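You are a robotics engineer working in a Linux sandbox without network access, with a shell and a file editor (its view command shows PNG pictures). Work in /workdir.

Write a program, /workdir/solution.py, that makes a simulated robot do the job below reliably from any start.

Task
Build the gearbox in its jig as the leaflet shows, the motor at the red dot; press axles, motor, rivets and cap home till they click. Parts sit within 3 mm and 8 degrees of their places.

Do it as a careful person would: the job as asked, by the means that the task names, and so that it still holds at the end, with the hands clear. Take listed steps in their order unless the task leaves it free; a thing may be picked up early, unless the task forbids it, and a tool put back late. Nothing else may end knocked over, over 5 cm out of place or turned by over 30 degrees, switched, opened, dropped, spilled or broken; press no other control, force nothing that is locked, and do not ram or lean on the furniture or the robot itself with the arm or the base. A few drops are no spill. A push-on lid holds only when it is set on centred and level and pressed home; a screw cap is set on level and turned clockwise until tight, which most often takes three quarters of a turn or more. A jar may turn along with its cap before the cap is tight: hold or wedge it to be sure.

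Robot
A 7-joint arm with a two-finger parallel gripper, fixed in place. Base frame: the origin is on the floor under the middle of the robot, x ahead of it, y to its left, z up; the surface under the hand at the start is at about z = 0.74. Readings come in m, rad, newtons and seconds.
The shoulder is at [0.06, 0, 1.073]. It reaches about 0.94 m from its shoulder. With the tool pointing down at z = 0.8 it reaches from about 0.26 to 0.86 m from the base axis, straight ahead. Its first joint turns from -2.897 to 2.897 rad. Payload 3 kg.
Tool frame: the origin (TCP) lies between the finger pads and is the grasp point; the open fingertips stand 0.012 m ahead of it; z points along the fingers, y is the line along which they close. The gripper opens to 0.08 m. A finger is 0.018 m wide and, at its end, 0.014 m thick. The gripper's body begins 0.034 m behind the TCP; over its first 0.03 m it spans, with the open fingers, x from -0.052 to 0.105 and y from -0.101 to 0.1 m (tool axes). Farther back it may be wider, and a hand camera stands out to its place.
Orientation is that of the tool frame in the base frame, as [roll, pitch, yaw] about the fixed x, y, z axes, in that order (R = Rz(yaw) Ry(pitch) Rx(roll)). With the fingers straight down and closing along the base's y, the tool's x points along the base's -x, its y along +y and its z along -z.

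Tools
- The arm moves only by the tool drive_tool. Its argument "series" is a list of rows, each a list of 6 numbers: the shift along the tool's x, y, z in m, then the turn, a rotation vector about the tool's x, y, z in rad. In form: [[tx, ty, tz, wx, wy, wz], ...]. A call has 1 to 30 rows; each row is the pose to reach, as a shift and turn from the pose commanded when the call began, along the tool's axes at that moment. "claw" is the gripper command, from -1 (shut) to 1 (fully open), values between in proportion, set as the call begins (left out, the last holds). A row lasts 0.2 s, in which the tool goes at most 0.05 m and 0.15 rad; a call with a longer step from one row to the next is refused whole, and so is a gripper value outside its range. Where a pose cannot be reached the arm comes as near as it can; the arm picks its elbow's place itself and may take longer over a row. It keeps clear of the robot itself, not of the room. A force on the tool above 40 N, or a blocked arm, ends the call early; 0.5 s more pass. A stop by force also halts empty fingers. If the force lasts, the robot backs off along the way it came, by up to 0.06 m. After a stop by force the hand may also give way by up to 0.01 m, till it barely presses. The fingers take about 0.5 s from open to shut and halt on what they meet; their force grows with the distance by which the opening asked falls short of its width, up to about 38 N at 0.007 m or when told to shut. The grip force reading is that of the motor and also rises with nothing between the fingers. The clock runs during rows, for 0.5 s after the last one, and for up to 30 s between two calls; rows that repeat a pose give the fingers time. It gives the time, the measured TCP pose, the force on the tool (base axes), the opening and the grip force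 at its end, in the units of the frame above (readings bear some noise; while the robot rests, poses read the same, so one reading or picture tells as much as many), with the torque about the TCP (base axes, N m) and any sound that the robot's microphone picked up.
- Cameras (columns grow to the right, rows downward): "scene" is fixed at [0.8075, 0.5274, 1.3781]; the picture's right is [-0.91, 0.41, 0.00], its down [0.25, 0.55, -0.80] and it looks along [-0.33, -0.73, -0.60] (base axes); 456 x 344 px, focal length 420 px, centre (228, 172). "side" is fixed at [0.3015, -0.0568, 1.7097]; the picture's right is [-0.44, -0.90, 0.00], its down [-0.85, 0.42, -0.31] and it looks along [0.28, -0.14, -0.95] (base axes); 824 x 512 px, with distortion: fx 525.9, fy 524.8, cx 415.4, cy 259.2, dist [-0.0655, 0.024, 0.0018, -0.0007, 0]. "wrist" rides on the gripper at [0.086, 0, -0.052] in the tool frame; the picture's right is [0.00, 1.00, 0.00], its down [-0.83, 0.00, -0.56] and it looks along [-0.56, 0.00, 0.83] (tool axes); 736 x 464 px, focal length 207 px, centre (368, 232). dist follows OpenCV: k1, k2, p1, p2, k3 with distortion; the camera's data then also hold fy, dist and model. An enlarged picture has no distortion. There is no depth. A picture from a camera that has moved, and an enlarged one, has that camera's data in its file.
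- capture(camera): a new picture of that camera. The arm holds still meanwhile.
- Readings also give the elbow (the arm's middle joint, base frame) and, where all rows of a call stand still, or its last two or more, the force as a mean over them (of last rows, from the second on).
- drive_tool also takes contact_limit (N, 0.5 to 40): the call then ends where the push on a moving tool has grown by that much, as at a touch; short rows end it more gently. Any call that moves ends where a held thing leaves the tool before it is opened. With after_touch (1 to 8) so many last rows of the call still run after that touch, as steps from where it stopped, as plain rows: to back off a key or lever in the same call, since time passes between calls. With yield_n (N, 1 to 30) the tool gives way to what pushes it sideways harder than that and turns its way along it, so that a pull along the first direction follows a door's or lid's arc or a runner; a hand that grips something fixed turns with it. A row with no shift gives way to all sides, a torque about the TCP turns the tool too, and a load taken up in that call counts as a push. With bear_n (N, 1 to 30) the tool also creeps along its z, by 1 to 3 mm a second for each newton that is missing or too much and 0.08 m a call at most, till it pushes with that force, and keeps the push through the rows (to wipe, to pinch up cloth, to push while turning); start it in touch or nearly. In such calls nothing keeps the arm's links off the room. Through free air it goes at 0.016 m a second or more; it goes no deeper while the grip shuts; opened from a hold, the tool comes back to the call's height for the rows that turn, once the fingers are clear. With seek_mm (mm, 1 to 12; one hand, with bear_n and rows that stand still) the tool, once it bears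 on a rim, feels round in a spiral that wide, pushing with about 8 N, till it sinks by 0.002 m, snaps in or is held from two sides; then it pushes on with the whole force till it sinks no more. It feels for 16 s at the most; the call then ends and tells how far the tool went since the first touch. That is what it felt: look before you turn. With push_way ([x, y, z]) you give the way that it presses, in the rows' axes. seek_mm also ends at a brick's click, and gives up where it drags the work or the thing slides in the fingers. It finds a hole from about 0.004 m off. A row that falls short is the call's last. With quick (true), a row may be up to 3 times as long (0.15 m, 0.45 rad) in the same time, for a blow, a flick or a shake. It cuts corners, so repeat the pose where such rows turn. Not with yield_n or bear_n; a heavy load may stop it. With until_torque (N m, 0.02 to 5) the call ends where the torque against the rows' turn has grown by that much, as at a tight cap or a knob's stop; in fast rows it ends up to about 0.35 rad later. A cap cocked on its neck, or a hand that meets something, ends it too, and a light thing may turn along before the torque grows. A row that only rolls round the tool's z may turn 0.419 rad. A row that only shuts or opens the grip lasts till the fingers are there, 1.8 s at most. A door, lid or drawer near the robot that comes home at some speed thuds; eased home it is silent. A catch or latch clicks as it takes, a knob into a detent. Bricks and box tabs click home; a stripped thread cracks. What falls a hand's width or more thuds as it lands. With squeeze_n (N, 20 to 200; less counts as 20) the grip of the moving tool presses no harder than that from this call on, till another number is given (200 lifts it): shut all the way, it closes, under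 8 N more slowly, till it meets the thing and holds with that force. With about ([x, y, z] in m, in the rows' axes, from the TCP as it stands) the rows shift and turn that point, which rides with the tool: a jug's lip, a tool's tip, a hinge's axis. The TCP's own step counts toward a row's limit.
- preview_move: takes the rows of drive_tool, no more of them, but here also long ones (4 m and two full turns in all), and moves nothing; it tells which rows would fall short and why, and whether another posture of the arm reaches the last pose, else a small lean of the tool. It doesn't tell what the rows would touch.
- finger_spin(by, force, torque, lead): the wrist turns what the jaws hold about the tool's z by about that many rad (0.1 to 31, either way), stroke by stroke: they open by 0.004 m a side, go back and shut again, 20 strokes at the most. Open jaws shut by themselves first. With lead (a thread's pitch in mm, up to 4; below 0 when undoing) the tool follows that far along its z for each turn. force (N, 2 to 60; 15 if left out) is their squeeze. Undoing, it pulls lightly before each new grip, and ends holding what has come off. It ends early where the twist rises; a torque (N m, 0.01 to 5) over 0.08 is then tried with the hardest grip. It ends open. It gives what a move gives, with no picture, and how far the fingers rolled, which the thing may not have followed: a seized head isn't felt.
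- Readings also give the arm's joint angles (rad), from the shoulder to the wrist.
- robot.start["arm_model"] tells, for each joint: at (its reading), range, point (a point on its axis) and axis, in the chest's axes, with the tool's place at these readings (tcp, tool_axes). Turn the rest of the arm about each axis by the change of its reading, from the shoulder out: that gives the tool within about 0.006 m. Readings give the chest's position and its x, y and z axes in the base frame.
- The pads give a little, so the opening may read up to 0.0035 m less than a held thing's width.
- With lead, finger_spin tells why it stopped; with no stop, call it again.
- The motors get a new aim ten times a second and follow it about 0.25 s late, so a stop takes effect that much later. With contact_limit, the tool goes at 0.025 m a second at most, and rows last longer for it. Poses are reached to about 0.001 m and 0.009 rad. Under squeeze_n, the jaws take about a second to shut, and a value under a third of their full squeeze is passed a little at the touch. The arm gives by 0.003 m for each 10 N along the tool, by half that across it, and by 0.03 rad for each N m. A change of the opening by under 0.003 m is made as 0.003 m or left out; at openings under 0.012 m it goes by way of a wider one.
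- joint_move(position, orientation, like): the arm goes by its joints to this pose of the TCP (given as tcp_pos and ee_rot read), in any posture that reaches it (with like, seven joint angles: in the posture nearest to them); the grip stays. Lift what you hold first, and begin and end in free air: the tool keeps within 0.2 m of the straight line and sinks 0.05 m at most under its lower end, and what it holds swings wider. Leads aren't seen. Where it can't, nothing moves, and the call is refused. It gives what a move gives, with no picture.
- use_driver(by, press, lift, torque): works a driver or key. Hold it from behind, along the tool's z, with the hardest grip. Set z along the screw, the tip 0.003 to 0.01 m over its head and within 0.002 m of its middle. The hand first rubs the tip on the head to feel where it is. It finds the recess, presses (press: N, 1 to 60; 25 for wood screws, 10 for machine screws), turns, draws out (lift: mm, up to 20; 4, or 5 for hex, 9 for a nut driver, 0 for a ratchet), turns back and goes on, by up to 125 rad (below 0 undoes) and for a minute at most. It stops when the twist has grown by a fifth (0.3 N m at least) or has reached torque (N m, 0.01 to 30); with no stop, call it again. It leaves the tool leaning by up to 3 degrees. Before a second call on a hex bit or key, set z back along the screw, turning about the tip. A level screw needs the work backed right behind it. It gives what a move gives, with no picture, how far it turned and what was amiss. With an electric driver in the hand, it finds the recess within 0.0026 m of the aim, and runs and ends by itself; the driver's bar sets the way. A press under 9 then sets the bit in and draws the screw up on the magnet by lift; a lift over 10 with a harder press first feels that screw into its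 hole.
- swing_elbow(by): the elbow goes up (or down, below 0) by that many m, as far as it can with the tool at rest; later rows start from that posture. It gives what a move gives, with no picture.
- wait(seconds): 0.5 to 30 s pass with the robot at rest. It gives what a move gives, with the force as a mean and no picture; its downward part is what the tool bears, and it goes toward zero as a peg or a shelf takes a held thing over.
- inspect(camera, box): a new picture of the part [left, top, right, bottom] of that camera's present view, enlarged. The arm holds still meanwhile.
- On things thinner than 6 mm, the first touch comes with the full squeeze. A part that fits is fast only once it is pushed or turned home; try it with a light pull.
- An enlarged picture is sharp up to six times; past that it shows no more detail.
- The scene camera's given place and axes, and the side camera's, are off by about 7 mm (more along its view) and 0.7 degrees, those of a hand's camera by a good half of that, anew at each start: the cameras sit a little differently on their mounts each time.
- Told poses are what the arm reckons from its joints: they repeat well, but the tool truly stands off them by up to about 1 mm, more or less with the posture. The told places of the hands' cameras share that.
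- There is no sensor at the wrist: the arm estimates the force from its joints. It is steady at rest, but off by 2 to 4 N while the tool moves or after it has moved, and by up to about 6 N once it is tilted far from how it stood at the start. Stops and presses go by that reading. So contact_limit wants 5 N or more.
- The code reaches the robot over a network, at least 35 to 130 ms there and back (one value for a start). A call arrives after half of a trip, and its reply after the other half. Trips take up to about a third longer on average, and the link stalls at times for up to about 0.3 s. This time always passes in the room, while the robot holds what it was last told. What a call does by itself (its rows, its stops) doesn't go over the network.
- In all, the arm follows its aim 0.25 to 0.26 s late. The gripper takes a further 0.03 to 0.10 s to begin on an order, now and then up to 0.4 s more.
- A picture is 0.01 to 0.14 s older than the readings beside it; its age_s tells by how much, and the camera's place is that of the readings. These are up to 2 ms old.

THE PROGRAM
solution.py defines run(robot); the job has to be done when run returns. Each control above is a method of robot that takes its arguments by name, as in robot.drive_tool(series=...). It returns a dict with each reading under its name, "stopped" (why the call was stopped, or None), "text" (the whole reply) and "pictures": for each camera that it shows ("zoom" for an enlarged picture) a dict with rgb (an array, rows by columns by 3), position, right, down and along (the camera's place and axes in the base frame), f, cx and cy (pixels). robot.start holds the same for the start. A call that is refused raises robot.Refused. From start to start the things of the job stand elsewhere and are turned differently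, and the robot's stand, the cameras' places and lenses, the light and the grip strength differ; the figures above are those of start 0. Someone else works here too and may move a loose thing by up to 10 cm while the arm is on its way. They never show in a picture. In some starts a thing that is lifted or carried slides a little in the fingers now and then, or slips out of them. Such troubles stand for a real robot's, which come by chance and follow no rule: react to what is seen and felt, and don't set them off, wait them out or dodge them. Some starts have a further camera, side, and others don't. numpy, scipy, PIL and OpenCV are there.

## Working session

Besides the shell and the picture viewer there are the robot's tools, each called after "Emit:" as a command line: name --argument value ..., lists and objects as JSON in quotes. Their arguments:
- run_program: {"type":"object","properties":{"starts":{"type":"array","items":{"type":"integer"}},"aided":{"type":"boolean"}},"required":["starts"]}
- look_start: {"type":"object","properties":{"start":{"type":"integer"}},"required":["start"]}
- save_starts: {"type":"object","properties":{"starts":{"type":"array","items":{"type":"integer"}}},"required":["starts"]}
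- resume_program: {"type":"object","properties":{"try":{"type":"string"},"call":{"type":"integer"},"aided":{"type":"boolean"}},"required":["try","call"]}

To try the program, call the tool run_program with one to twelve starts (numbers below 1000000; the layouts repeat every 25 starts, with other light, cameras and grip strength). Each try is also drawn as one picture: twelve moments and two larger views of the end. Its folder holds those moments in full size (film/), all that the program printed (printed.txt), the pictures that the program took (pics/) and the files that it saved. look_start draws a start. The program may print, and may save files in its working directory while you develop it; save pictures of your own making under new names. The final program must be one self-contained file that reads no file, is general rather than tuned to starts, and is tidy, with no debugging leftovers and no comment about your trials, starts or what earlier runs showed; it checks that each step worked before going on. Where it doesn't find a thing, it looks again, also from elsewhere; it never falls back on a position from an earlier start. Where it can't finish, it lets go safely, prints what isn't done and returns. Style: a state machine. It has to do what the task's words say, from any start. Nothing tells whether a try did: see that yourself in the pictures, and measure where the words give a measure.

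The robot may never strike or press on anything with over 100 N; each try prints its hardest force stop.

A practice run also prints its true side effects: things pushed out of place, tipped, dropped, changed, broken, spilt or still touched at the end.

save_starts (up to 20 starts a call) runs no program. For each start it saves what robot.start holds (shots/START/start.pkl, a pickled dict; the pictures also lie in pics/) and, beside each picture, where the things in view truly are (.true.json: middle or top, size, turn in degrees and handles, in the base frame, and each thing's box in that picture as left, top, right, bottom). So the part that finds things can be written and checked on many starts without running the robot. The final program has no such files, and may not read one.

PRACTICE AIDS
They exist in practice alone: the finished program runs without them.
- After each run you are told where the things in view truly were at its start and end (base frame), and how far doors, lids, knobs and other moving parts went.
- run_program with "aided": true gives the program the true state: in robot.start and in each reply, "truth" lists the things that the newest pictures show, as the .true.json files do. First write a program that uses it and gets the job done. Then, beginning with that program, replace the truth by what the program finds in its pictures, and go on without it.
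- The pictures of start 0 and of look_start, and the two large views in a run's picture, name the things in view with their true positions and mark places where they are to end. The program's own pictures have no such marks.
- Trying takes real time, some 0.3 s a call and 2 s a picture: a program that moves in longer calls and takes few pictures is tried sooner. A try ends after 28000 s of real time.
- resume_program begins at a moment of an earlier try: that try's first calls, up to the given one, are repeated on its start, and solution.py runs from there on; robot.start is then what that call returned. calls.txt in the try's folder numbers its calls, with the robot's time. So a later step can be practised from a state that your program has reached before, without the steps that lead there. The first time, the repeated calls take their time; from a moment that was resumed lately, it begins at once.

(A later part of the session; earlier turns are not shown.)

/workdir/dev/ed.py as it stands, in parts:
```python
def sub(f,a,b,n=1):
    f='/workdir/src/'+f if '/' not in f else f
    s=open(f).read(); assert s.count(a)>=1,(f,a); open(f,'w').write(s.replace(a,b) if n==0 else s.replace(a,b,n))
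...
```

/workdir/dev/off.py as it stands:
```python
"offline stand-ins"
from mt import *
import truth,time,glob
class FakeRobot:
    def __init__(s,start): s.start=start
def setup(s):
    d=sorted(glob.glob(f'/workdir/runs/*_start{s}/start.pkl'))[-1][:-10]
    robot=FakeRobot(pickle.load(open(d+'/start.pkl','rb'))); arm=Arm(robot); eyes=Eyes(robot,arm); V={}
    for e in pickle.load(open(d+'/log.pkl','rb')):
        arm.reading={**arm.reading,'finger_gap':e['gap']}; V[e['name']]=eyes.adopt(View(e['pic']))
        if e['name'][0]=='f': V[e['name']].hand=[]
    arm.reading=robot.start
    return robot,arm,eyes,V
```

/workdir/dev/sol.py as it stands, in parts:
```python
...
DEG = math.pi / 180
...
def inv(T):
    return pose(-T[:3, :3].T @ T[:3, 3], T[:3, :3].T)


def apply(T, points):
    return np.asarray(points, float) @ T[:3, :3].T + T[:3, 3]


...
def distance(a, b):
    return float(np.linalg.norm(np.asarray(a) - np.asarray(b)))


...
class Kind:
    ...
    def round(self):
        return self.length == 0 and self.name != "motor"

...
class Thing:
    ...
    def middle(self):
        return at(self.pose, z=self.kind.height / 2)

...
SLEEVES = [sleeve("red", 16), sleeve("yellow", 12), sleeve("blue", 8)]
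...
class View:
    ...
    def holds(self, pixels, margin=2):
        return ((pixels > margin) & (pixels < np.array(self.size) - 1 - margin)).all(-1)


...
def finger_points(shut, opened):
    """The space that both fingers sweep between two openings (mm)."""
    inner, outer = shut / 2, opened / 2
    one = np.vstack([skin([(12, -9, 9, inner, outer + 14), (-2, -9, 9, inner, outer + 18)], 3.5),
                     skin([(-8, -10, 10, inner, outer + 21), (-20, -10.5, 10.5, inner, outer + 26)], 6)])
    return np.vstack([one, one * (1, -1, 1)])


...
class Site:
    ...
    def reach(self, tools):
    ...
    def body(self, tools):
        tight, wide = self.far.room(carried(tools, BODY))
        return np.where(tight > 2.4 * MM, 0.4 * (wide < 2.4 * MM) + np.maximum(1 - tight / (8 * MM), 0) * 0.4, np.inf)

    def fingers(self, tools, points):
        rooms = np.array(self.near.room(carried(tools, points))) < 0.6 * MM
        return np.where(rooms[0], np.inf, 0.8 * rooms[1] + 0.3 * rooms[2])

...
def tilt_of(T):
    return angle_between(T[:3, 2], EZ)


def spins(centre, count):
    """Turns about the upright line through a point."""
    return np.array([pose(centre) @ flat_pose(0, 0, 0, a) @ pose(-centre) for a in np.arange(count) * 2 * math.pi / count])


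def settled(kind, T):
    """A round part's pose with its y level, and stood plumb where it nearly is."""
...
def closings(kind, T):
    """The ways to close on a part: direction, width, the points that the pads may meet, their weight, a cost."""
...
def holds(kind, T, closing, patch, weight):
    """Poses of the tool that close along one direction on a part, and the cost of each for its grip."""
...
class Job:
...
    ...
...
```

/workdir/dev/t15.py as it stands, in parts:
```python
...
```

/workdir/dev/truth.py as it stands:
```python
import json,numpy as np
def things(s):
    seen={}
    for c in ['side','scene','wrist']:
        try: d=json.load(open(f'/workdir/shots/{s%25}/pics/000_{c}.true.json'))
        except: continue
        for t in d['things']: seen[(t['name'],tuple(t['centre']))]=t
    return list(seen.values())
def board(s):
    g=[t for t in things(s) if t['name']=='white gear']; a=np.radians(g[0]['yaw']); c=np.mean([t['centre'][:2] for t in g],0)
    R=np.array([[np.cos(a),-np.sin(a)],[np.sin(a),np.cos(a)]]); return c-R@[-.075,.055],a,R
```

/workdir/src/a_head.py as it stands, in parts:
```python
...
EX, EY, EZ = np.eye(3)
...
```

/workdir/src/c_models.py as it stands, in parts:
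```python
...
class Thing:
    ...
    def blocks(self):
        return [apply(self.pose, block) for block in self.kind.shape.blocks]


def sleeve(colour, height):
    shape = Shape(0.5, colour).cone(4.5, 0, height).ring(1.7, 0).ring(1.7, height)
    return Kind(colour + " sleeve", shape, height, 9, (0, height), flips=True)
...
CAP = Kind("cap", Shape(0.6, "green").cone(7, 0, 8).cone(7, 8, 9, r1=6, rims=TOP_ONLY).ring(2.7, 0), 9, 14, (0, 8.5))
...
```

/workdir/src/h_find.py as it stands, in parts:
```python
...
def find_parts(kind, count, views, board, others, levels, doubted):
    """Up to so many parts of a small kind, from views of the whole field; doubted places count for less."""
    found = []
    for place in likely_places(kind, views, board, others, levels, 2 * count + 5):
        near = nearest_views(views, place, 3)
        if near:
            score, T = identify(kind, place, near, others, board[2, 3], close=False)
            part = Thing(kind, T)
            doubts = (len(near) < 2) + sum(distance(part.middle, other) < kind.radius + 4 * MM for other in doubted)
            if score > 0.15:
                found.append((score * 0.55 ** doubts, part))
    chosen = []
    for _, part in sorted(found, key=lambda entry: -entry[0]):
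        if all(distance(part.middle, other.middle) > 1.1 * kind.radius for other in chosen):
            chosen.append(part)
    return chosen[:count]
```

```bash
        return points[np.unravel_index(score.argmax(), score.shape)]

    def open_goal(self, name, part, turns, costs, lifts=(0.5,)):
        """Poses on a free spot, for some turns of the part."""
        spot, rows = self.free_spot(part), []
        for (R, cost), lift in itertools.product(zip(turns, costs), lifts):
            T = about_middle(part.kind, spot, R)
            rise = self.floor + lift * MM - apply(T, part.kind.shape.corners)[:, 2].min()
            rows.append((moved(T, EZ * rise), cost + 0.15 * lift))
        return Goal(name, pose(spot), 0.0, *map(np.array, zip(*rows)))

    def goals(self, part, step, used):
        """Where a part may go next, best first: its seat, or a place from which that is easier to reach."""
        kind, tilt = part.kind, tilt_of(part.pose)
        lying = 40 * DEG < tilt < 140 * DEG
        turns = [rot(EZ * angle * DEG) for angle in range(0, 360, 15)]
        if step:
            yield guided_goal("seat", kind, self.seat(step), step.entry, step.lifts, 0.0)
        if kind in HOLDERS:
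            places, height, entry = HOLDERS[kind]
            seats = [self.board.pose @ pose(np.r_[place, height] * MM) for place in places]
            seats = [T for T in seats if all(distance(other.middle[:2], T[:2, 3]) > 0.012 + other.kind.radius / 2
                                             for other in self.loose if not other.kind.length)]
            for T in sorted(seats, key=lambda T: distance(T[:3, 3], self.jig.pose[:3, 3]))[:2]:
                goal = guided_goal("holder", kind, T, entry, (0, 2, 4), 3.0 + 3 * used["holder"])
                if kind is MOTOR:
                    goal = guided_goal("holder", replace(kind, name="any way round"), T, entry, (0, 2), goal.costs.min())
                yield goal
        else:
            upright = [T[:3, :3] for T in alike_poses(kind, np.eye(4))] if kind.round else turns
            yield self.open_goal("upright", part, upright, [3.0 + 3 * used["upright"]] * len(upright), (0.5, 3))
        if not kind.length and (lying or tilt > 140 * DEG or kind is MOTOR):
            outward = direction(self.joints.bearing(self.free_spot(part)))
            flat = [turn @ rot(EY * math.pi / 2) @ rot(EZ * roll) for turn in turns for roll in (0, math.pi)]
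            costs = [5.0 + 3 * used["lying"] + 3 * abs(R[:, 2] @ outward) for R in flat]
            yield self.open_goal("lying", part, flat, costs, (0.5, 4, 8))

    def plan(self, part, step, used):
        """The next move for a part, or None where the hand has no room to take it."""
        site = self.site(part.middle, part)
        ways, best = [grasps for grasps in ways_to_take(part.kind, part.pose, site) if grasps], None
        for goal in self.goals(part, step, used) if ways else ():
            if not best or goal.costs.min() + min(grasps[0].cost for grasps in ways) < best.cost:
                best = cheapest_move(ways, goal, self.site(goal.seat[:3, 3], part, False), best)
        if not best or best.cost > 12:
            ways += rough_ways(part.kind, part.pose, site)
            turns = [rot(EZ * angle * DEG) @ part.pose[:3, :3] for angle in range(0, 360, 15)]
            goal = self.open_goal("aside", part, turns, [9.0 + 3 * used["aside"]] * len(turns), (1.5,))
            best = cheapest_move(ways, goal, self.site(goal.seat[:3, 3], part, False), best)
        return best

    def look_poses(self, part, eyes, avoid):
        """Two poses of the tool, turned alike, from which the camera sees a part well."""
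        centre, scale = part.middle, 1.6 if part.kind.length else 1.0
        bearing = self.joints.bearing(centre)
        pairs, costs = [], []
        for yaw, lean, (x, z, cost) in itertools.product(np.arange(12) * 30 * DEG + bearing, (0, 15, 30), LOOKS):
            R = tool_axes(yaw, direction(bearing - math.pi / 2) * lean * DEG)
            pairs.append([pose(centre - R @ (x, 45 * side, z) * MM * scale, R) for side in SIDES])
            costs.append(cost + sum(max(0.0, 1.2 - distance(eyes.camera(pairs[-1][0])[:3, 3], old) / 0.1) for old in avoid))
        pairs = np.array(pairs)
        costs = costs + Site(self.joints, None, self.overview()).rate(pairs, finger_points(0, 80), aloft=True).mean(1)
        points = apply(part.pose, part.kind.shape.corners[::3]) * 0.8 + centre * 0.2
        others = [thing for thing in self.things(part) if distance(thing.middle, centre) < thing.kind.radius + 0.05]
        best = np.argsort(costs)[:40]
        for i in best:
            for T in pairs[i]:
                eye = eyes.camera(T)[:3, 3]
                hidden = sum(t.kind.shape.hides(apply(inv(t.pose), points), apply(inv(t.pose), eye)) for t in others)
                costs[i] += 2 * np.mean(hidden > 0)
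        i = min(best, key=lambda i: costs[i])
        return list(pairs[i]) if np.isfinite(costs[i]) else []


# Where a part may lie in the tool's x and z (mm) to be looked at, and what each choice costs.
LOOKS = ((45, 75, 0.1), (10, 80, 0.0), (-35, 85, 0.6), (-80, 110, 1.5))
EOF
cat > ../src/j_job.py <<'EOF'


# ---------------------------------------------------------------- the job

class State(Enum):
    SURVEY = auto()
    SEARCH = auto()
    CHOOSE = auto()
    LOCATE = auto()
    PLAN = auto()
    PICK = auto()
    CARRY = auto()
    INSERT = auto()
    RELEASE = auto()
    PRESS = auto()
    CHECK = auto()
    FINISH = auto()
    DONE = auto()


STATIONS = ((-280, -400), (-280, -250), (-280, -100), (-100, -100), (80, -100), (80, -250), (-100, -250),
            (80, -400), (-100, -400))
MOST_LOOKS = 24         # for one step of the leaflet
MOST_SEARCHES = 6


class Job:
    """The state machine. Each state is the method of its name and returns the state that follows."""

    def __init__(self, robot):
        self.robot = robot
        self.arm = Arm(robot)
        self.eyes = Eyes(robot, self.arm)
        self.bench = None
        self.part = None        # the part that is being worked on
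        self.aside = False      # whether that part is only in the way
        self.move = None
        self.held = None        # the part's pose in the tool while it is held
        self.grip = 0.0         # the opening on it
        self.begin_step()

    def run(self):
        state = State.SURVEY
        while state is not State.DONE:
            state = self.enter(state)

    def enter(self, state):
        return getattr(self, state.name.lower())()

    def begin_step(self):
        self.tries = Counter()
        self.doubted = []
        self.looked_from = []
        self.clicked = False

    @property
    def step(self):
        return STEPS[len(self.bench.built)]

    # ------------------------------------------------------------ moving and looking

    def travel(self, T, gap=None):
        """Goes up, over and down to a pose by the shortest way that has room. Tells whether it arrived."""
        arm, bench = self.arm, self.bench
        relief = bench.overview(self.part if self.held is not None else None)
        load = [BODY, finger_points(0, max(arm.gap, gap or 0) / MM)]
        if self.held is not None:
            load.append(apply(self.held, self.part.kind.shape.corners))
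        load = np.vstack(load)

        def routes():
            if min(arm.aim[2, 3], T[2, 3]) > bench.floor + 0.065:
                yield [T]
            for hubs, height in itertools.product(((), (0,), (1,), (0, 1)), (0.09, 0.13, 0.2, 0.28)):
                ends = [moved(P, EZ * max(0.0, bench.floor + height - P[2, 3])) for P in (arm.aim, T)]
                middle = [pose(bench.free_spot() + EZ * height, ends[i][:3, :3]) for i in hubs]
                yield [ends[0], *middle, ends[1], T]

        best = (np.inf,)
        for route in routes():
            poses = np.array(arm.path(route, 0.015))
            tight, wide = relief.room(carried(poses, load))
            risk = 8 * (wide < 8 * MM).sum() + 200 * (tight < 0).sum() + 200 * (arm.joints.solve(poses)[1] < 0.03).sum()
            best = min(best, (risk + len(poses), route), key=lambda entry: entry[0])
            if risk == 0:
                break
        return not arm.move(*best[1], rest=2, gap=gap)

    def rise(self, height):
        return self.arm.move(moved(self.arm.aim, EZ * height), speed=0.012, rest=1)

    def photo(self, points, margin):
        return self.bench.clutter.mark(self.eyes.look(points, margin))

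    def scan(self, board, round_):
        """Pictures of the whole field; each round takes them from other places."""
        dx, dy, yaw = ((0, 0, 0), (-60, 50, 25), (-30, -30, -25))[round_ % 3]
        R = tool_axes(heading(board) + (90 + yaw) * DEG)
        views = []
        for x, y in STATIONS:
            place = at(board, x + dx, y + dy, 200) - R[:, 0] * 0.087
            excess = distance(place[:2], self.arm.joints.shoulder[:2]) - 0.76
            T = pose(place - max(excess, 0.0) * direction(self.arm.joints.bearing(place)), R)
            if self.bench:
                self.travel(T)
            else:
                self.arm.move(T, rest=2)
            views.append(self.eyes.look_down())
        return views

    def take_stock(self, views, levels):
        """Finds the loose parts and the clutter in pictures of the whole field."""
        bench, board = self.bench, self.bench.board.pose
        wanted = Counter(step.kind for step in STEPS[len(bench.built):])
        bench.loose = [part for part in bench.loose if part.kind is AXLE]
        for kind in filter(wanted.get, (CASE, PLATE)):
            met, T = spot_slab(kind, views, board, bench.things())
            if met > 0.35:
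                bench.loose.append(Thing(kind, T))
        if len(bench.fixtures) < 3:
            bench.fixtures += [Thing(REST, flat_pose(*part.pose[:2, 3], bench.floor, heading(part.pose)))
                               for part in bench.loose if part.kind is PLATE]
        for least, kinds in ((80, (OUTPUT, GEAR, MOTOR, ROLLER)), (16, (CAP, *SLEEVES, RIVET, AXLE))):
            bench.clutter = Clutter(views, board, bench.things(), least)
            for view in views:
                bench.clutter.mark(view)
            for kind in kinds:
                missing = wanted[kind] - sum(part.kind is kind for part in bench.loose)
                doubted = [place for other, place in self.doubted if other is kind]
                if missing > 0:
                    bench.loose += find_parts(kind, missing, views, board, bench.things(), levels, doubted)
        bench.clutter = Clutter(views, board, bench.things(), 16)

    def refit_frame(self, view):
        """Corrects the pose of the case, or before that is built of the jig, from one picture."""
        bench = self.bench
        frame = bench.built[0] if bench.built else bench.jig
        others = [thing.solid for thing in bench.built[1:] + [self.part]]
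        T, met = fit_pose([view], frame.kind, frame.pose, (1.5, 1.5, 1.5, 0.2, 0.2, 0.7), (1.5, 1, 0.6, 0.4, 0.25), others)
        if met > 0.35 and bench.built:
            bench.shift_case(T)
        elif met > 0.35:
            frame.pose = T
        return met

    def offset_from_seat(self):
        """The part's distance from its seat sideways and upward (mm), and its turn from it (degrees)."""
        kind, seat = self.part.kind, self.bench.seat(self.step)
        shift = (self.part.middle - at(seat, z=kind.height / 2)) / MM
        turn = min(angle_between(T[:3, 2], self.part.pose[:3, 2]) if kind.round else
                   np.linalg.norm(rotvec(inv(T) @ self.part.pose)) for T in alike_poses(kind, seat, 1))
        return math.hypot(*shift[:2]), shift[2], turn / DEG

    def judge(self):
        """Decides from the part's measured pose what it needs next."""
        if self.aside or self.part.kind is not self.step.kind:
            return State.PLAN
        across, above, turn = self.offset_from_seat()
        if across > 2.5 or turn > 10 or above > self.step.entry - 0.5:
            return State.PLAN
        home = above < 1.0 and turn < 5
        if home and (self.clicked or not self.step.clicks or self.tries["press"] >= 2):
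            self.part.pose = self.bench.seat(self.step) if self.bench.built else self.part.pose
            self.bench.loose.remove(self.part)
            self.bench.built.append(self.part)
            self.begin_step()
            return State.CHOOSE
        if self.tries["press"] >= 2:
            self.tries["press"] = 0
            return State.PLAN
        return State.PRESS

    def lost(self):
        return self.arm.gap < max(0.7 * MM, self.grip - 3 * MM)

    # ------------------------------------------------------------ the states

    def survey(self):
        """Finds the bench and how the camera sits on the hand, then every part."""
        arm, eyes = self.arm, self.eyes
        views = [View(picture) for picture in self.robot.start["pictures"].values()]
        for turn in (0, -50, 100, -150, 200):
            if turn:
                centre = pose(arm.joints.shoulder)
                arm.move(centre @ flat_pose(0, 0, 0, turn * DEG) @ inv(centre) @ arm.aim, rest=1)
                views = [View(self.robot.capture(camera=name)["pictures"][name]) for name in ("wrist", "scene")]
            score, rough = max((spot_board([view], flat_pose(0, 0, TABLE, 0), (-1000, 1000), (-1000, 1000), 10, 5)
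                                for view in views), key=lambda found: found[0])
            if score > 1.1:
                break
        else:
            return State.FINISH
        views = self.scan(rough, self.tries["survey"])
        fingers = []
        for gap in (0.016, 0.07):
            arm.move(pose(at(rough, -150, -330, 90), arm.aim[:3, :3]), gap=gap, rest=3)
            fingers.append(eyes.look_at_fingers())
        eyes.fit_place(fingers)
        for view in views:
            eyes.correct(view)
        _, rough = spot_board(views, rough, (-260, 260), (-200, 200), 3, 2)
        board = Thing(BOARD, fit_pose(views, BOARD, rough, (5, 5, 3, 0.01, 0.01, 2), (4, 2.5, 1.5))[0])
        met = eyes.fit_turn(views, [board], (2, 1.2, 0.8, 0.5))
        eyes.balance(views, board)
        jig_met, T = spot_slab(JIG, views, board.pose, [board])
        if min(met, jig_met) < 0.45:
            self.tries["survey"] += 1
            return State.SURVEY if self.tries["survey"] < 3 else State.FINISH
        jig = Thing(JIG, T)
        eyes.fit_place(fingers)
        eyes.fit_turn(views, [board, jig], (1, 0.6, 0.4, 0.3))
        self.bench = Bench(arm.joints, board, jig)
        self.bench.loose = [Thing(AXLE, board.pose @ pose(np.r_[place, HOLDERS[AXLE][1]] * MM)) for place in AXLE_CUPS]
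        self.take_stock(views, (5, 11, 17, 25))
        return State.CHOOSE

    def search(self):
        """Looks over the whole field again."""
        self.tries["search"] += 1
        if self.tries["search"] > MOST_SEARCHES:
            return State.FINISH
        self.take_stock(self.scan(self.bench.board.pose, self.tries["search"] - 1), (2, 7, 12, 18, 25, 33, 41, 50))
        return State.CHOOSE

    def choose(self):
        """Takes the next part of the leaflet in turn, after whatever lies on the jig."""
        bench = self.bench
        if len(bench.built) == len(STEPS):
            return State.FINISH
        in_the_way = [] if bench.built else bench.on_jig()
        parts = in_the_way or [part for part in bench.loose if part.kind is self.step.kind]
        if not parts:
            return State.SEARCH
        self.part = min(parts, key=lambda part: self.tries[part] + distance(part.middle, bench.seat(self.step)[:3, 3]))
        self.aside = bool(in_the_way)
        return State.LOCATE

    def locate(self):
        """Measures the part's pose from two sides."""
        bench, part = self.bench, self.part
        self.tries["look"] += 1
        if self.tries["look"] > MOST_LOOKS:
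            return State.FINISH
        views = []
        for T in sorted(bench.look_poses(part, self.eyes, self.looked_from), key=lambda T: distance(T, self.arm.aim)):
            self.travel(T)
            views.append(self.photo(part.middle, 1.3 * part.kind.radius + 0.01))
        score, others = 0.0, bench.things(part)
        if views and part.kind.length:
            solids = [thing.solid for thing in others]
            T, _ = fit_pose(views, part.kind, part.pose, (5, 5, 3, 1, 1, 4), (4, 2.5, 1.5), solids)
            T, score = fit_pose(views, part.kind, T, (2, 2, 2, 3, 3, 2), (1.5, 1, 0.6, 0.4, 0.25), solids)
        elif views:
            score, T = identify(part.kind, part.middle, views, others, bench.floor, part.pose)
        if score < 0.4:
            self.looked_from += [view.eye for view in views]
            self.doubted.append((part.kind, part.middle))
            bench.loose.remove(part)
            return State.SEARCH
        part.pose = T
        return self.judge()

    def plan(self):
        """Chooses a grasp and where to bring the part with it."""
        bench, part = self.bench, self.part
        self.move = bench.plan(part, None if self.aside else self.step, self.tries)
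        if self.move:
            return State.PICK
        self.tries[part] += 1
        near = [other for other in bench.loose if other is not part and self.tries[other] < self.tries[part]
                and distance(other.middle, part.middle) < other.kind.radius + part.kind.radius + 0.03]
        if not near:
            return State.CHOOSE
        self.part, self.aside = min(near, key=lambda other: distance(other.middle, part.middle)), True
        return State.LOCATE

    def pick(self):
        """Checks the part's place from just above it, goes down gently and takes it."""
        arm, part, move = self.arm, self.part, self.move
        kind = part.kind
        clear = max(25 * MM, apply(move.part, kind.shape.corners)[:, 2].max() + 25 * MM - move.tool[2, 3])
        if not self.travel(moved(move.tool, EZ * clear), (move.width + OPENING) * MM):
            self.tries[part] += 1
            return State.SEARCH
        view = self.photo(apply(move.part, kind.shape.corners), 5 * MM)
        T, met = fit_pose([view], kind, move.part, (0.6, 0.6, 0.15, 0.3, 0.3, 1), (0.8, 0.5, 0.35, 0.25),
                          [thing.solid for thing in self.bench.things(part)])
        if met < 0.3 or distance(T[:3, 3], move.part[:3, 3]) > 2 * MM:
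            return State.LOCATE
        tool = T @ inv(move.part) @ move.tool
        arm.move(moved(tool, EZ * (clear - 10 * MM)), speed=0.01)
        if arm.creep(tool, step=2 * MM) and arm.pose[2, 3] - tool[2, 3] > 1.5 * MM:
            self.rise(clear)
            self.tries[part] += 1
            return State.LOCATE
        arm.drive([arm.aim], gap=0.0)
        self.held = moved(inv(tool) @ T, (inv(arm.pose) @ tool)[:3, 3] * (1, 0, 1))
        self.grip = arm.gap
        if self.lost() or not move.rough and abs(arm.gap / MM - move.width + 0.7) > 2.5:
            self.tries[part] += 1
            self.held = None
            arm.grip((move.width + OPENING) * MM)
            self.rise(clear)
            return State.LOCATE
        self.tries[move.goal.name] += 1
        self.rise(35 * MM)
        return State.CARRY

    def carry(self):
        """Brings the part above its goal and measures both there."""
        arm, bench, part, move = self.arm, self.bench, self.part, self.move
        goal = move.goal
        top = max(goal.seat[2, 3] + goal.entry - move.spot[2, 3], 0.0) if goal.entry else 0.0
        if not self.lost():
            self.travel(moved(move.spot, EZ * (top + 10 * MM)) @ inv(self.held))
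        if self.lost():
            self.held = None
            bench.loose.remove(part)
            return State.SEARCH
        part.pose = arm.pose @ self.held
        if not goal.entry:
            return State.INSERT
        before = goal.seat
        if goal.name == "seat":
            frame = bench.built[0] if bench.built else bench.jig
            self.refit_frame(self.photo(apply(frame.pose, frame.kind.shape.corners), 3 * MM))
            goal.seat = bench.seat(self.step)
        view = self.photo(apply(part.pose, part.kind.shape.corners), 6 * MM)
        T, met = fit_pose([view], part.kind, view.tool @ self.held, (0.4, 0.4, 0.2, 1.5, 1.5, 1.5), (0.8, 0.5, 0.35, 0.25, 0.15))
        if met > 0.3:
            self.held = inv(view.tool) @ T
        move.spot = goal.seat @ inv(before) @ move.spot
        return State.INSERT

    def insert(self):
        """Lowers the part gently into its goal, feeling for the hole where it meets a rim."""
        arm, move, goal = self.arm, self.move, self.move.goal
        tool = move.spot @ inv(self.held)
        lift = move.spot[2, 3] - goal.seat[2, 3] if goal.entry else 0.0
        arm.sounds.clear()
        arm.move(moved(tool, EZ * (goal.entry - lift + 3 * MM)), speed=0.004, rest=1)
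        for attempt in range(4):
            touched = arm.creep(tool, 7, 1.2 * MM)
            short = arm.pose[2, 3] - tool[2, 3]
            snug = goal.name == "seat" and self.step.clicks and short + lift < goal.entry - 2.5 * MM
            if not touched or short < 1.0 * MM or snug or not goal.entry or attempt == 3:
                break
            arm.drive([arm.aim] * 3, bear_n=9, seek_mm=2 + attempt, push_way=(-arm.aim[2, :3]).tolist())
            tool = moved(arm.aim, EZ * min(tool[2, 3] - arm.aim[2, 3], 0.0))
        return State.RELEASE

    def release(self):
        """Opens a little and backs off upward."""
        arm, part, goal = self.arm, self.part, self.move.goal
        part.pose = arm.pose @ self.held
        arm.grip(self.move.width * MM + (OPENING - 2) * MM)
        self.held = None
        self.rise(max(25 * MM, apply(part.pose, part.kind.shape.corners)[:, 2].max() + 25 * MM - arm.aim[2, 3]))
        if goal.name != "seat":
            if goal.entry:
                part.pose = moved(part.pose, goal.seat[:3, 3] - self.move.spot[:3, 3])
            return State.CHOOSE if self.aside else State.LOCATE
        self.clicked = "snap" in " ".join(arm.sounds)
        return State.CHECK

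    def press(self):
        """Presses on the part's top with the shut fingers, till it clicks if it is made to."""
        arm, bench, part, step = self.arm, self.bench, self.part, self.step
        self.tries["press"] += 1
        seat = bench.seat(step)
        top = at(seat, z=4 if part.kind is CASE else part.kind.height)
        tools = np.array([pose(top + 12 * MM * EZ + R @ (x, y, 0) * MM, R) for x, y in press_offsets(part.kind)
                          for R in (tool_axes(yaw * DEG, direction(arm.joints.bearing(top) - math.pi / 2) * 0) for yaw in range(0, 360, 15))])
        tool = tools[bench.site(top, part).rate(tools, finger_points(0, 0)).argmin()]
        high = max(self.offset_from_seat()[1], 0) * MM
        self.travel(moved(tool, EZ * (high + 20 * MM)), 0.0)
        arm.sounds.clear()
        arm.move(moved(tool, EZ * (high + 5 * MM)), speed=0.006)
        arm.creep(moved(tool, -2 * MM * EZ), 6)
        for force in ((20, 30) if step.clicks else (8,)):
            if not arm.sounds:
                arm.drive([arm.aim] * 8, bear_n=force)
        self.clicked = self.clicked or "snap" in " ".join(arm.sounds)
        part.pose = moved(part.pose, EZ * min(0.0, -high))
        self.rise(30 * MM)
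        return State.CHECK

    def check(self):
        """Looks whether the part sits where the leaflet shows it."""
        bench, part = self.bench, self.part
        kind, seat = part.kind, bench.seat(self.step)
        view = self.photo(apply(seat, kind.shape.corners), 8 * MM)
        solids = [thing.solid for thing in bench.things(part)]
        spread = (0.6, 0.6, 1, 0.5, 0.5, 0.5) if kind.length else (0.15, 0.15, 2, 1, 1, 1)
        above = np.clip(self.offset_from_seat()[1], 0, self.step.entry) * MM
        T, met = max((fit_pose([view], kind, moved(seat, EZ * lift), spread, (1, 0.6, 0.4, 0.25), solids)
                      for lift in {0.0, above}), key=lambda fit: fit[1])
        if met < 0.4:
            return State.LOCATE
        part.pose = T
        return self.judge()

    def finish(self):
        """Takes the hand clear and tells what is not done."""
        done = len(self.bench.built) if self.bench else 0
        if self.bench:
            self.travel(pose(self.bench.free_spot() + 0.22 * EZ, tool_axes(yaw_and_lean(self.arm.aim)[0])))
        if done < len(STEPS):
            print("Not built in:", ", ".join(step.kind.name for step in STEPS[done:]))
        else:
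            print("The gearbox is built.")
        return State.DONE


def press_offsets(kind):
    return [(0, 4)] if kind is AXLE else [(0, 0)]


def run(robot):
    Job(robot).run()
EOF
cat > harness.py <<'EOF'


# ---- development harness (not part of the final program)
import pickle, time, os, sys, traceback, io
np.set_printoptions(precision=2, suppress=True, linewidth=170)
_G = globals()
def _named():
    d = {}
    for k, v in list(_G.items()):
        if isinstance(v, (Kind, Shape, Step)) or isinstance(v, type) and v.__module__ == __name__: d[k] = v
        if k in ('SLEEVES', 'STEPS'):
            for i, x in enumerate(v): d[f'{k}{i}'] = x
    return d
def snap_dump(job, path):
    ids = {id(v): k for k, v in _named().items()}; ids[id(job.robot)] = 'robot'
    class P(pickle.Pickler):
        def persistent_id(self, o): return ids.get(id(o))
    lens = job.eyes.lens; rgb = lens.rgb; lens.rgb = None; rd = job.arm.reading; job.arm.reading = {k: v for k, v in rd.items() if k != 'pictures'}
    with open(path, 'wb') as f: P(f).dump(job)
    lens.rgb = rgb; job.arm.reading = rd
def snap_load(path, robot):
    d = _named(); d['robot'] = robot
    class U(pickle.Unpickler):
        def persistent_load(self, k): return d[k]
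    return U(open(path, 'rb')).load()
class Recorder:
    def __init__(s, robot, n=0): s._r, s.start, s.Refused, s.n, s.log, s.t = robot, robot.start, robot.Refused, n, {}, 0
    def __getattr__(s, name):
        def call(**kw):
            r = getattr(s._r, name)(**kw); s.n += 1; s.t = r.get('time', s.t)
            keep = dict(r)
            if r.get('pictures'): keep['pictures'] = {c: {k: v for k, v in p.items() if k != 'rgb'} for c, p in r['pictures'].items()}
            s.log[s.n] = (name, kw, keep)
            if name == 'drive_tool' and (r.get('stopped') or r.get('heard') or 'bear_n' in kw):
                LOG(f"    #{s.n} {[f'{k}={v}' for k, v in kw.items() if k not in ('series', 'push_way')]} stop={str(r.get('stopped'))[:40]} heard={r.get('heard')} z={r['tcp_pos'][2]*1000:.1f} F={np.round(r['force'])} went={r.get('the tool went since the first touch')}")
            return r
        return call
_LOG = []
def LOG(*a): _LOG.append(' '.join(map(str, a)))
def describe(job):
    p = job.part
    if not p or not job.bench: return ''
    s = f"{p.kind.name} b={apply(inv(job.bench.board.pose), p.middle) / MM} t{tilt_of(p.pose) / DEG:.0f}"
    if len(job.bench.built) < len(STEPS) and p.kind is job.step.kind:
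        o = job.offset_from_seat()
        if o[0] < 10: s += f" seat{np.array(o)}"
    return s
_fit_pose, _identify = fit_pose, identify
_quiet = [0]
def fit_pose(views, kind, T, *a, **k):
    R, met = _fit_pose(views, kind, T, *a, **k)
    if not _quiet[0]: LOG(f"    fit {kind.name} met={met:.2f} d={(at(R, z=kind.height/2) - at(T, z=kind.height/2)) / MM} r={rotvec(R @ inv(T)) / DEG}")
    return R, met
def identify(kind, centre, *a, **k):
    _quiet[0] += 1; s, T = _identify(kind, centre, *a, **k); _quiet[0] -= 1
    if k.get('close', True): LOG(f"    identify {kind.name} score={s:.2f} d={(at(T, z=kind.height/2) - centre) / MM} tilt={tilt_of(T) / DEG:.0f}")
    return s, T
def traced(job, state, robot, save=True):
    if save: snap_dump(job, f'snaps/{robot.n:04d}_{state.name}.pkl')
    t = time.process_time(); n = robot.n; at_ = len(_LOG)
    nxt = job.enter(state)
    extra = ''
    if state is State.PLAN and job.move:
        m = job.move; put = m.spot @ inv(m.part) @ m.tool; c = inv(m.tool) @ m.part
        extra = f" goal={m.goal.name} cost={m.cost:.1f} w={m.width:.1f} rough={m.rough} tilt {angle_between(m.tool[:3, 2], -EZ) / DEG:.0f}->{angle_between(put[:3, 2], -EZ) / DEG:.0f} lift={(m.spot[2, 3] - m.goal.seat[2, 3]) / MM:.1f} mid={at(c, z=job.part.kind.height / 2) / MM}"
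    if state is State.PICK: extra = f" gap={job.arm.gap / MM:.1f}"
    if state in (State.SURVEY, State.SEARCH) and job.bench:
        extra = ' ' + '; '.join(f"{p.kind.name}{np.round(apply(inv(job.bench.board.pose), p.middle) / MM).astype(int)}" for p in job.bench.loose) + f" fix={job.eyes.fix[:3, 3] / MM}{rotvec(job.eyes.fix) / DEG}"
    _LOG.insert(at_, f"[{n}] {state.name}->{nxt.name} {describe(job)}{extra} q3={job.arm.reading['joint angles'][2]:.2f} cpu={time.process_time() - t:.1f} t={robot.t:.0f}")
    return nxt
RESUME = None
STOP_AFTER = 99
def run(robot):
    os.makedirs('snaps', exist_ok=True); t0 = time.process_time(); counts = Counter()
    if RESUME:
        robot = Recorder(robot, int(os.path.basename(RESUME)[:4])); job = snap_load(RESUME, robot); state = State[os.path.basename(RESUME)[5:-4]]
    else:
        pickle.dump(robot.start, open('start.pkl', 'wb')); robot = Recorder(robot); job = Job(robot); state = State.SURVEY
    try:
        while state is not State.DONE:
            counts[state.name] += 1
            state = traced(job, state, robot)
            open('trace.txt', 'w').write('\n'.join(_LOG) + '\n')
            if job.bench and len(job.bench.built) >= STOP_AFTER and state is State.CHOOSE: state = State.FINISH
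    except Exception:
        LOG(traceback.format_exc()); print(traceback.format_exc()[-500:])
    open('trace.txt', 'w').write('\n'.join(_LOG) + '\n'); pickle.dump(robot.log, open('log.pkl', 'wb'))
    print('built', len(job.bench.built) if job.bench else 0, 'cpu', round(time.process_time() - t0), {k: counts[k] for k in ('SEARCH', 'LOCATE', 'PICK', 'PRESS')})
EOF
cat > ../build.py <<'EOF'
"""build.py            -> dev/sol.py only (src + harness)
build.py dev [NAME=value ...] -> also solution.py with the harness ; build.py final -> solution.py without it"""
import glob,sys,re
src=''.join(open(f).read() for f in sorted(glob.glob('/workdir/src/*.py')))
har=open('/workdir/dev/harness.py').read()
open('/workdir/dev/sol.py','w').write(src+har)
if len(sys.argv)>1:
    for a in sys.argv[2:]:
        k,v=a.split('=',1); har=re.sub(rf'^{k} = .*$',f'{k} = {v if v.isdigit() else repr(v)}',har,flags=re.M)
    open('/workdir/solution.py','w').write(src+(har if sys.argv[1]=='dev' else ''))
EOF
cat > rp.py <<'EOF'
"offline replay: job,state,robot = at_call('015_start0', n) loads the last snapshot at or before call n"
from mt import *
import sol,glob,os,time,truth
from sol import _LOG,snap_load,traced
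class Replay:
    class Refused(Exception): pass
    def __init__(s,d,n):
        s.d,s.n,s.t=d,n,0; s.log=pickle.load(open(d+'/log.pkl','rb'))
        if os.path.exists(d+'/start.pkl'): s.start=pickle.load(open(d+'/start.pkl','rb'))
    def reply(s,n):
        name,kw,r=s.log[n]; r=dict(r)
        if r.get('pictures'): r['pictures']={c:{**p,'rgb':cv2.imread(f'{s.d}/pics/{n:03d}_{c}.png')[:,:,::-1].copy()} for c,p in r['pictures'].items()}
        return name,r
    def __getattr__(s,name):
        def call(**kw):
            while True:
                s.n+=1; nm,r=s.reply(s.n)
                if nm==name: s.t=r.get('time',s.t); return r
                if name=='drive_tool':
                    s.n-=1; return s.reply(max(k for k in s.log if k<=s.n and s.log[k][0]==name))[1]
        return call
def folder(run): return sorted(glob.glob(f'/workdir/runs/*{run}'))[-1]
def at_call(run,n,state=None):
    d=folder(run); fs=[f for f in sorted(glob.glob(d+'/snaps/*.pkl'),key=os.path.getmtime) if int(os.path.basename(f)[:4])<=n and (not state or state in f)]
    f=fs[-1]; robot=Replay(d,int(os.path.basename(f)[:4])); job=snap_load(f,robot)
    return job,State[os.path.basename(f)[5:-4]],robot
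def view_at(job,robot,n):
    "the picture of call n with the job's calibration"
    job.arm.reading=robot.reply(max(k for k in robot.log if k<=n and robot.log[k][0]=='drive_tool'))[1]
    v=job.eyes.adopt(View(robot.reply(n)[1]['pictures']['zoom']))
    return job.bench.clutter.mark(v) if job.bench else v
def pics_after(robot,n,count): return [k for k in sorted(robot.log) if k>n and robot.log[k][0]=='inspect'][:count]
def show_log():
    print('\n'.join(_LOG)); _LOG.clear()
EOF
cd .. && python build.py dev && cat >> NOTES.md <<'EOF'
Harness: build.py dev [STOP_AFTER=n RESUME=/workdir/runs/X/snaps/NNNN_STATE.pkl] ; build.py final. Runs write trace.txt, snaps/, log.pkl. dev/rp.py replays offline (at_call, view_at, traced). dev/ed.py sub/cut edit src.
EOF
cat > dev/t15.py <<'EOF'
from off import *
import sol
s=int(sys.argv[1]); robot,arm,eyes,V=setup(s)
job=Job(robot); job.eyes=eyes; job.arm=arm
job.scan=lambda *a:[V[f's{i}'] for i in range(9)]; arm.move=lambda *a,**k:None; it=iter([V['f16'],V['f70']]); eyes.look_at_fingers=lambda:next(it)
t=time.time(); print(job.survey(),time.time()-t); b=job.bench
for p in b.loose:
    if p.kind in (GEAR,OUTPUT,ROLLER,CAP,*SLEEVES): p.pose=settled(p.kind,p.pose)
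def show(m,p,t):
    if not m: print(p.kind.name,'NONE',round(time.time()-t,1)); return
    put=m.spot@inv(m.part)@m.tool
    print(f"{p.kind.name} t{tilt_of(p.pose)/DEG:.0f} r={distance(p.middle[:2],arm.joints.shoulder[:2]):.2f} goal={m.goal.name} cost={m.cost:.1f} w={m.width:.1f} tilt {angle_between(m.tool[:3,2],-EZ)/DEG:.0f}->{angle_between(put[:3,2],-EZ)/DEG:.0f} lift={(m.spot[2,3]-m.goal.seat[2,3])/MM:.1f} mid={at(inv(m.tool)@m.part,z=p.kind.height/2)/MM} {time.time()-t:.1f}s")
for p in b.on_jig():
    t=time.time(); m=b.plan(p,None,Counter()); show(m,p,t); p.pose=m.spot
for step in STEPS:
    p=[p for p in b.loose if p.kind is step.kind][0]; used=Counter()
    for k in range(4):
        t=time.time(); n=len(b.look_poses(p,eyes,[])); m=b.plan(p,step,used); show(m,p,t)
        if n<2: print('no look')
        if not m or m.goal.name=='seat': break
        used[m.goal.name]+=1; p.pose=m.spot
    p.pose=b.seat(step); b.loose.remove(p); b.built.append(p)
EOF
cd dev && python t15.py 100
```

```text
State.CHOOSE 14.441417694091797
red sleeve t0 r=0.56 goal=upright cost=3.1 w=9.0 tilt 0->0 lift=0.5 mid=[0.  0.  9.5] 2.0s
case t0 r=0.45 goal=seat cost=0.2 w=54.0 tilt 0->0 lift=0.0 mid=[-1.022  0.    -2.555] 3.3s
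axle t0 r=0.60 goal=seat cost=0.0 w=3.0 tilt 0->0 lift=0.0 mid=[-0.  -0.  16.7] 3.0s
axle t0 r=0.60 goal=seat cost=0.0 w=3.0 tilt 0->0 lift=0.0 mid=[-0.   0.  16.7] 2.8s
axle t0 r=0.61 goal=seat cost=0.0 w=3.0 tilt 0->0 lift=0.0 mid=[-0.   0.  16.7] 3.2s
axle t0 r=0.63 goal=seat cost=0.1 w=3.0 tilt 4->4 lift=0.0 mid=[-1.481 -0.    17.237] 3.0s
white gear t0 r=0.72 goal=seat cost=1.0 w=10.5 tilt 0->0 lift=0.0 mid=[ 0.   -0.   12.05] 0.5s
white gear t0 r=0.73 goal=seat cost=0.6 w=10.5 tilt 0->0 lift=0.0 mid=[ 0.    0.   12.05] 0.5s
white gear t0 r=0.71 goal=seat cost=0.6 w=10.5 tilt 0->0 lift=0.0 mid=[ 0.    0.   12.05] 0.5s
output gear t0 r=0.68 goal=seat cost=0.0 w=7.8 tilt 0->0 lift=0.0 mid=[ 0.   0.  10.5] 2.1s
motor t90 r=0.59 goal=lying cost=5.4 w=20.0 tilt 0->0 lift=7.7 mid=[-0.75 -0.   10.3 ] 1.9s
motor t90 r=0.47 goal=seat cost=5.8 w=20.0 tilt 30->60 lift=6.0 mid=[-12.75    0.     17.167] 3.1s
red sleeve t0 r=0.47 goal=seat cost=0.4 w=9.0 tilt 0->0 lift=0.0 mid=[0.  0.  9.5] 2.5s
yellow sleeve t0 r=0.76 goal=seat cost=0.1 w=9.0 tilt 0->0 lift=0.0 mid=[0.  0.  8.6] 1.2s
blue sleeve NONE 0.7
plate t1 r=0.62 goal=seat cost=0.2 w=54.0 tilt 1->0 lift=0.0 mid=[-1.    -0.     6.297] 1.2s
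rivet t90 r=0.52 goal=lying cost=5.9 w=9.5 tilt 8->8 lift=5.2 mid=[2.656 0.    9.649] 1.2s
rivet t90 r=0.46 goal=holder cost=7.9 w=9.5 tilt 52->38 lift=4.0 mid=[-2.307 -0.    14.151] 1.4s
rivet t0 r=0.64 goal=seat cost=0.5 w=9.5 tilt 0->0 lift=0.0 mid=[ 0.   0.  14.6] 2.5s
rivet t90 r=0.68 goal=lying cost=6.8 w=16.0 tilt 8->8 lift=5.2 mid=[ 0.315 -0.     9.232] 0.8s
rivet t90 r=0.46 goal=seat cost=6.1 w=9.5 tilt 52->38 lift=4.0 mid=[-1.384  0.    15.333] 1.5s
rivet NONE 1.5
rivet t0 r=0.78 goal=seat cost=0.5 w=9.5 tilt 0->0 lift=0.0 mid=[-1.5  0.  14.6] 1.2s
roller t0 r=0.64 goal=seat cost=0.0 w=21.0 tilt 0->0 lift=0.0 mid=[-1.5 -0.   7.6] 1.4s
cap t0 r=0.70 goal=seat cost=0.3 w=14.0 tilt 0->0 lift=0.0 mid=[0.  0.  9.1] 0.8s
```

```bash
cd /workdir/dev && cat > t16.py <<'EOF'
from off import *
import sol
s=int(sys.argv[1]); robot,arm,eyes,V=setup(s)
job=Job(robot); job.eyes=eyes; job.arm=arm
job.scan=lambda *a:[V[f's{i}'] for i in range(9)]; arm.move=lambda *a,**k:None; it=iter([V['f16'],V['f70']]); eyes.look_at_fingers=lambda:next(it)
job.survey(); b=job.bench; sol.snap_dump(job,f'/tmp/job{s}.pkl')
for p in b.loose: print(p.kind.name,apply(inv(b.board.pose),p.middle)*1000,round(tilt_of(p.pose)/DEG),round(distance(p.middle[:2],arm.joints.shoulder[:2]),3))
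p=[p for p in b.loose if p.kind is SLEEVES[2]][0]; b.loose=[q for q in b.loose if q.kind is not SLEEVES[1]]
site=b.site(p.middle,p); T=settled(p.kind,p.pose)
for c,w,patch,wt,ex in closings(p.kind,T):
    tools,cost=holds(p.kind,T,c,patch,wt); tools=(spins(T[:3,3],24)@tools[:,None]).reshape(-1,4,4)
    r,bo,f=np.isfinite(site.reach(tools)),np.isfinite(site.body(tools)),np.isfinite(site.fingers(tools,finger_points(w,w+6)))
    print(len(tools),r.sum(),bo.sum(),f.sum(),(r&bo).sum(),(r&bo&f).sum())
cv2.imwrite('/workdir/m.png',cv2.applyColorMap(np.uint8(np.clip((cv2.resize(site.far.maps[0],None,fx=3,fy=3,interpolation=0)-b.floor)/.15,0,1)*255),cv2.COLORMAP_TURBO)[::-1])
EOF
python t16.py 100
```

```text
Traceback (most recent call last):
  File "/workdir/dev/t16.py", line 6, in <module>
    job.survey(); b=job.bench; sol.snap_dump(job,f'/tmp/job{s}.pkl')
                               ~~~~~~~~~~~~~^^^^^^^^^^^^^^^^^^^^^^^^
  File "/workdir/dev/sol.py", line 1963, in snap_dump
    with open(path, 'wb') as f: P(f).dump(job)
                                ~~~~~~~~~^^^^^
_pickle.PicklingError: Can't pickle <function <lambda> at 0x7fe0b2b139c0>: attribute lookup <lambda> on __main__ failed
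```

View /workdir/m.png

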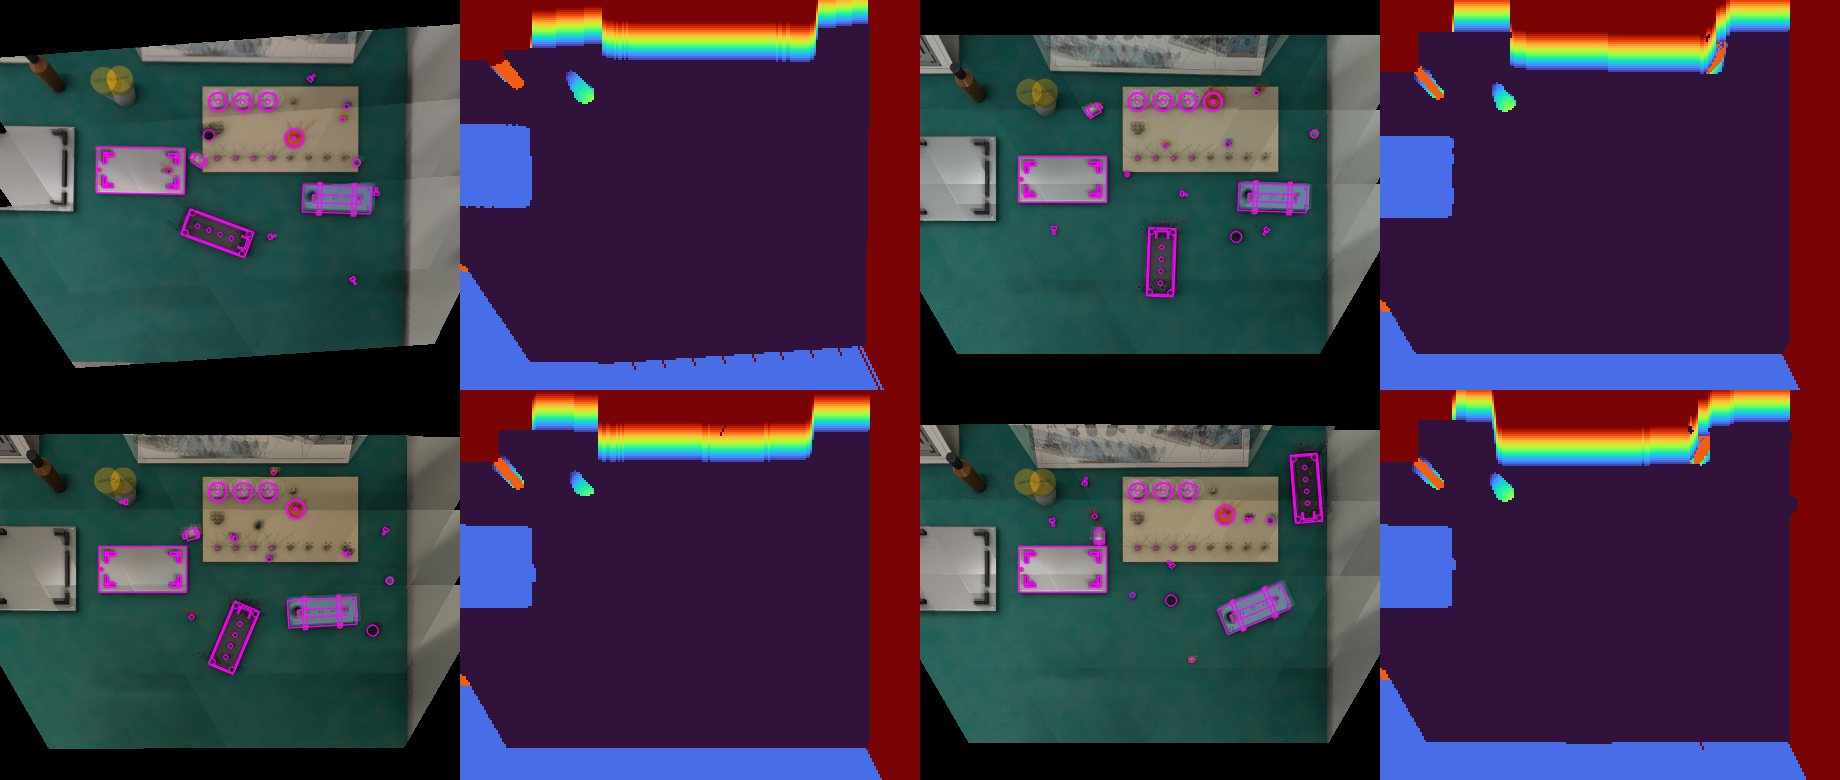

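```bash
cd /workdir/dev && sed -i "s/; sol.snap_dump(job,f'\/tmp\/job{s}.pkl')//" t16.py && python t16.py 100
```

```text
axle [-126.  -58.   22.] 0 0.597
axle [-90. -58.  22.] 0 0.605
axle [-54. -58.  22.] 0 0.615
axle [-18. -58.  22.] 0 0.627
case [-126.356 -207.494   17.11 ] 0 0.451
plate [ 112.97  -139.83    11.032] 1 0.616
output gear [ 27.246 -18.162  20.162] 0 0.681
white gear [-75.222  55.423  19.119] 0 0.719
white gear [-25.413  55.443  17.928] 0 0.732
white gear [-125.031   55.404   19.119] 0 0.709
motor [-165.188  -61.169    8.495] 90 0.587
roller [-143.048  -11.791   11.345] 0 0.639
cap [153.504 -65.683   9.95 ] 0 0.7
red sleeve [-222.909  -84.072   16.472] 0 0.56
yellow sleeve [124.749  21.445  10.124] 0 0.759
blue sleeve [131.795  46.204   9.771] 0 0.784
rivet [ 146.261 -303.026    5.138] 90 0.516
rivet [ 192.16  -123.891    5.138] 90 0.677
rivet [ 155.365 -140.36     4.582] 0 0.641
rivet [132.085  46.289   5.138] 0 0.784
25152 13047 10116 0 7291 0
```

```bash
cd /workdir/dev && python - <<'EOF'
from ed import *
f='h_find.py'
sub(f,'''            if score > 0.15:
''','''            covered = any(other.kind.width and other.hides(part.middle[None], part.middle + EZ)[0] for other in others)
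            if score > 0.15 and not covered:
''')
sub('c_models.py','''        return [apply(self.pose, block) for block in self.kind.shape.blocks]
''','''        return [apply(self.pose, block) for block in self.kind.shape.blocks]

    def hides(self, points, eye):
        return self.kind.shape.hides(apply(inv(self.pose), points), apply(inv(self.pose), eye))
''')
sub('i_bench.py','''                hidden = sum(t.kind.shape.hides(apply(inv(t.pose), points), apply(inv(t.pose), eye)) for t in others)
                costs[i] += 2 * np.mean(hidden > 0)''','''                costs[i] += 2 * np.mean(sum(thing.hides(points, eye) for thing in others) > 0)''')
sub('j_job.py','(16, (CAP,','(26, (CAP,')
EOF
python ../build.py dev STOP_AFTER=10 && python t15.py 100 | tail -22
```

```text
white gear t0 r=0.72 goal=seat cost=1.0 w=10.5 tilt 0->0 lift=0.0 mid=[ 0.   -0.   12.05] 0.5s
white gear t0 r=0.73 goal=seat cost=0.6 w=10.5 tilt 0->0 lift=0.0 mid=[ 0.    0.   12.05] 0.5s
white gear t0 r=0.71 goal=seat cost=0.6 w=10.5 tilt 0->0 lift=0.0 mid=[ 0.    0.   12.05] 0.4s
output gear t0 r=0.68 goal=seat cost=0.0 w=7.8 tilt 0->0 lift=0.0 mid=[ 0.   0.  10.5] 2.0s
motor t90 r=0.59 goal=lying cost=5.4 w=20.0 tilt 0->0 lift=7.7 mid=[-0.75 -0.   10.3 ] 1.8s
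motor t90 r=0.46 goal=seat cost=5.8 w=20.0 tilt 30->60 lift=6.0 mid=[-12.75   -0.     17.167] 2.7s
red sleeve t0 r=0.46 goal=seat cost=0.4 w=9.0 tilt 4->4 lift=0.0 mid=[-0.874 -0.     8.558] 2.0s
yellow sleeve t0 r=0.76 goal=seat cost=0.1 w=9.0 tilt 0->0 lift=0.0 mid=[0.  0.  8.6] 1.1s
blue sleeve t0 r=0.78 goal=seat cost=0.7 w=9.0 tilt 0->0 lift=0.0 mid=[ 0.  -0.   9.6] 0.7s
plate t1 r=0.62 goal=seat cost=0.2 w=54.0 tilt 1->0 lift=0.0 mid=[-1.    -0.     6.297] 1.1s
rivet t90 r=0.52 goal=lying cost=5.9 w=9.5 tilt 8->8 lift=5.2 mid=[2.656 0.    9.649] 1.2s
rivet t90 r=0.46 goal=holder cost=7.9 w=9.5 tilt 52->38 lift=4.0 mid=[-2.307 -0.    14.151] 1.4s
rivet t0 r=0.64 goal=seat cost=0.5 w=9.5 tilt 0->0 lift=0.0 mid=[ 0.   0.  14.6] 2.5s
rivet t90 r=0.68 goal=lying cost=6.8 w=16.0 tilt 8->8 lift=5.2 mid=[ 0.315 -0.     9.232] 0.8s
rivet t90 r=0.46 goal=seat cost=6.7 w=9.5 tilt 50->40 lift=4.0 mid=[-1.17   0.    15.186] 1.4s
rivet t90 r=0.48 goal=lying cost=5.3 w=9.5 tilt 0->0 lift=5.2 mid=[-4.5   0.    8.05] 1.3s
rivet t90 r=0.46 goal=seat cost=5.3 w=9.5 tilt 52->38 lift=4.0 mid=[-2.307 -0.    14.151] 1.5s
rivet t90 r=0.81 goal=aside cost=9.4 w=13.9 tilt 8->8 lift=6.2 mid=[ 0.315 -1.208  9.232] 3.4s
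rivet t90 r=0.46 goal=lying cost=5.4 w=9.5 tilt 0->0 lift=5.2 mid=[-4.5   0.    8.05] 1.3s
rivet t90 r=0.49 goal=seat cost=5.4 w=9.5 tilt 52->38 lift=4.0 mid=[-2.307 -0.    14.151] 1.4s
roller t0 r=0.64 goal=seat cost=0.0 w=21.0 tilt 0->0 lift=0.0 mid=[-1.5 -0.   7.6] 1.5s
cap t0 r=0.70 goal=seat cost=0.3 w=14.0 tilt 0->0 lift=0.0 mid=[0.  0.  9.1] 0.8s
```

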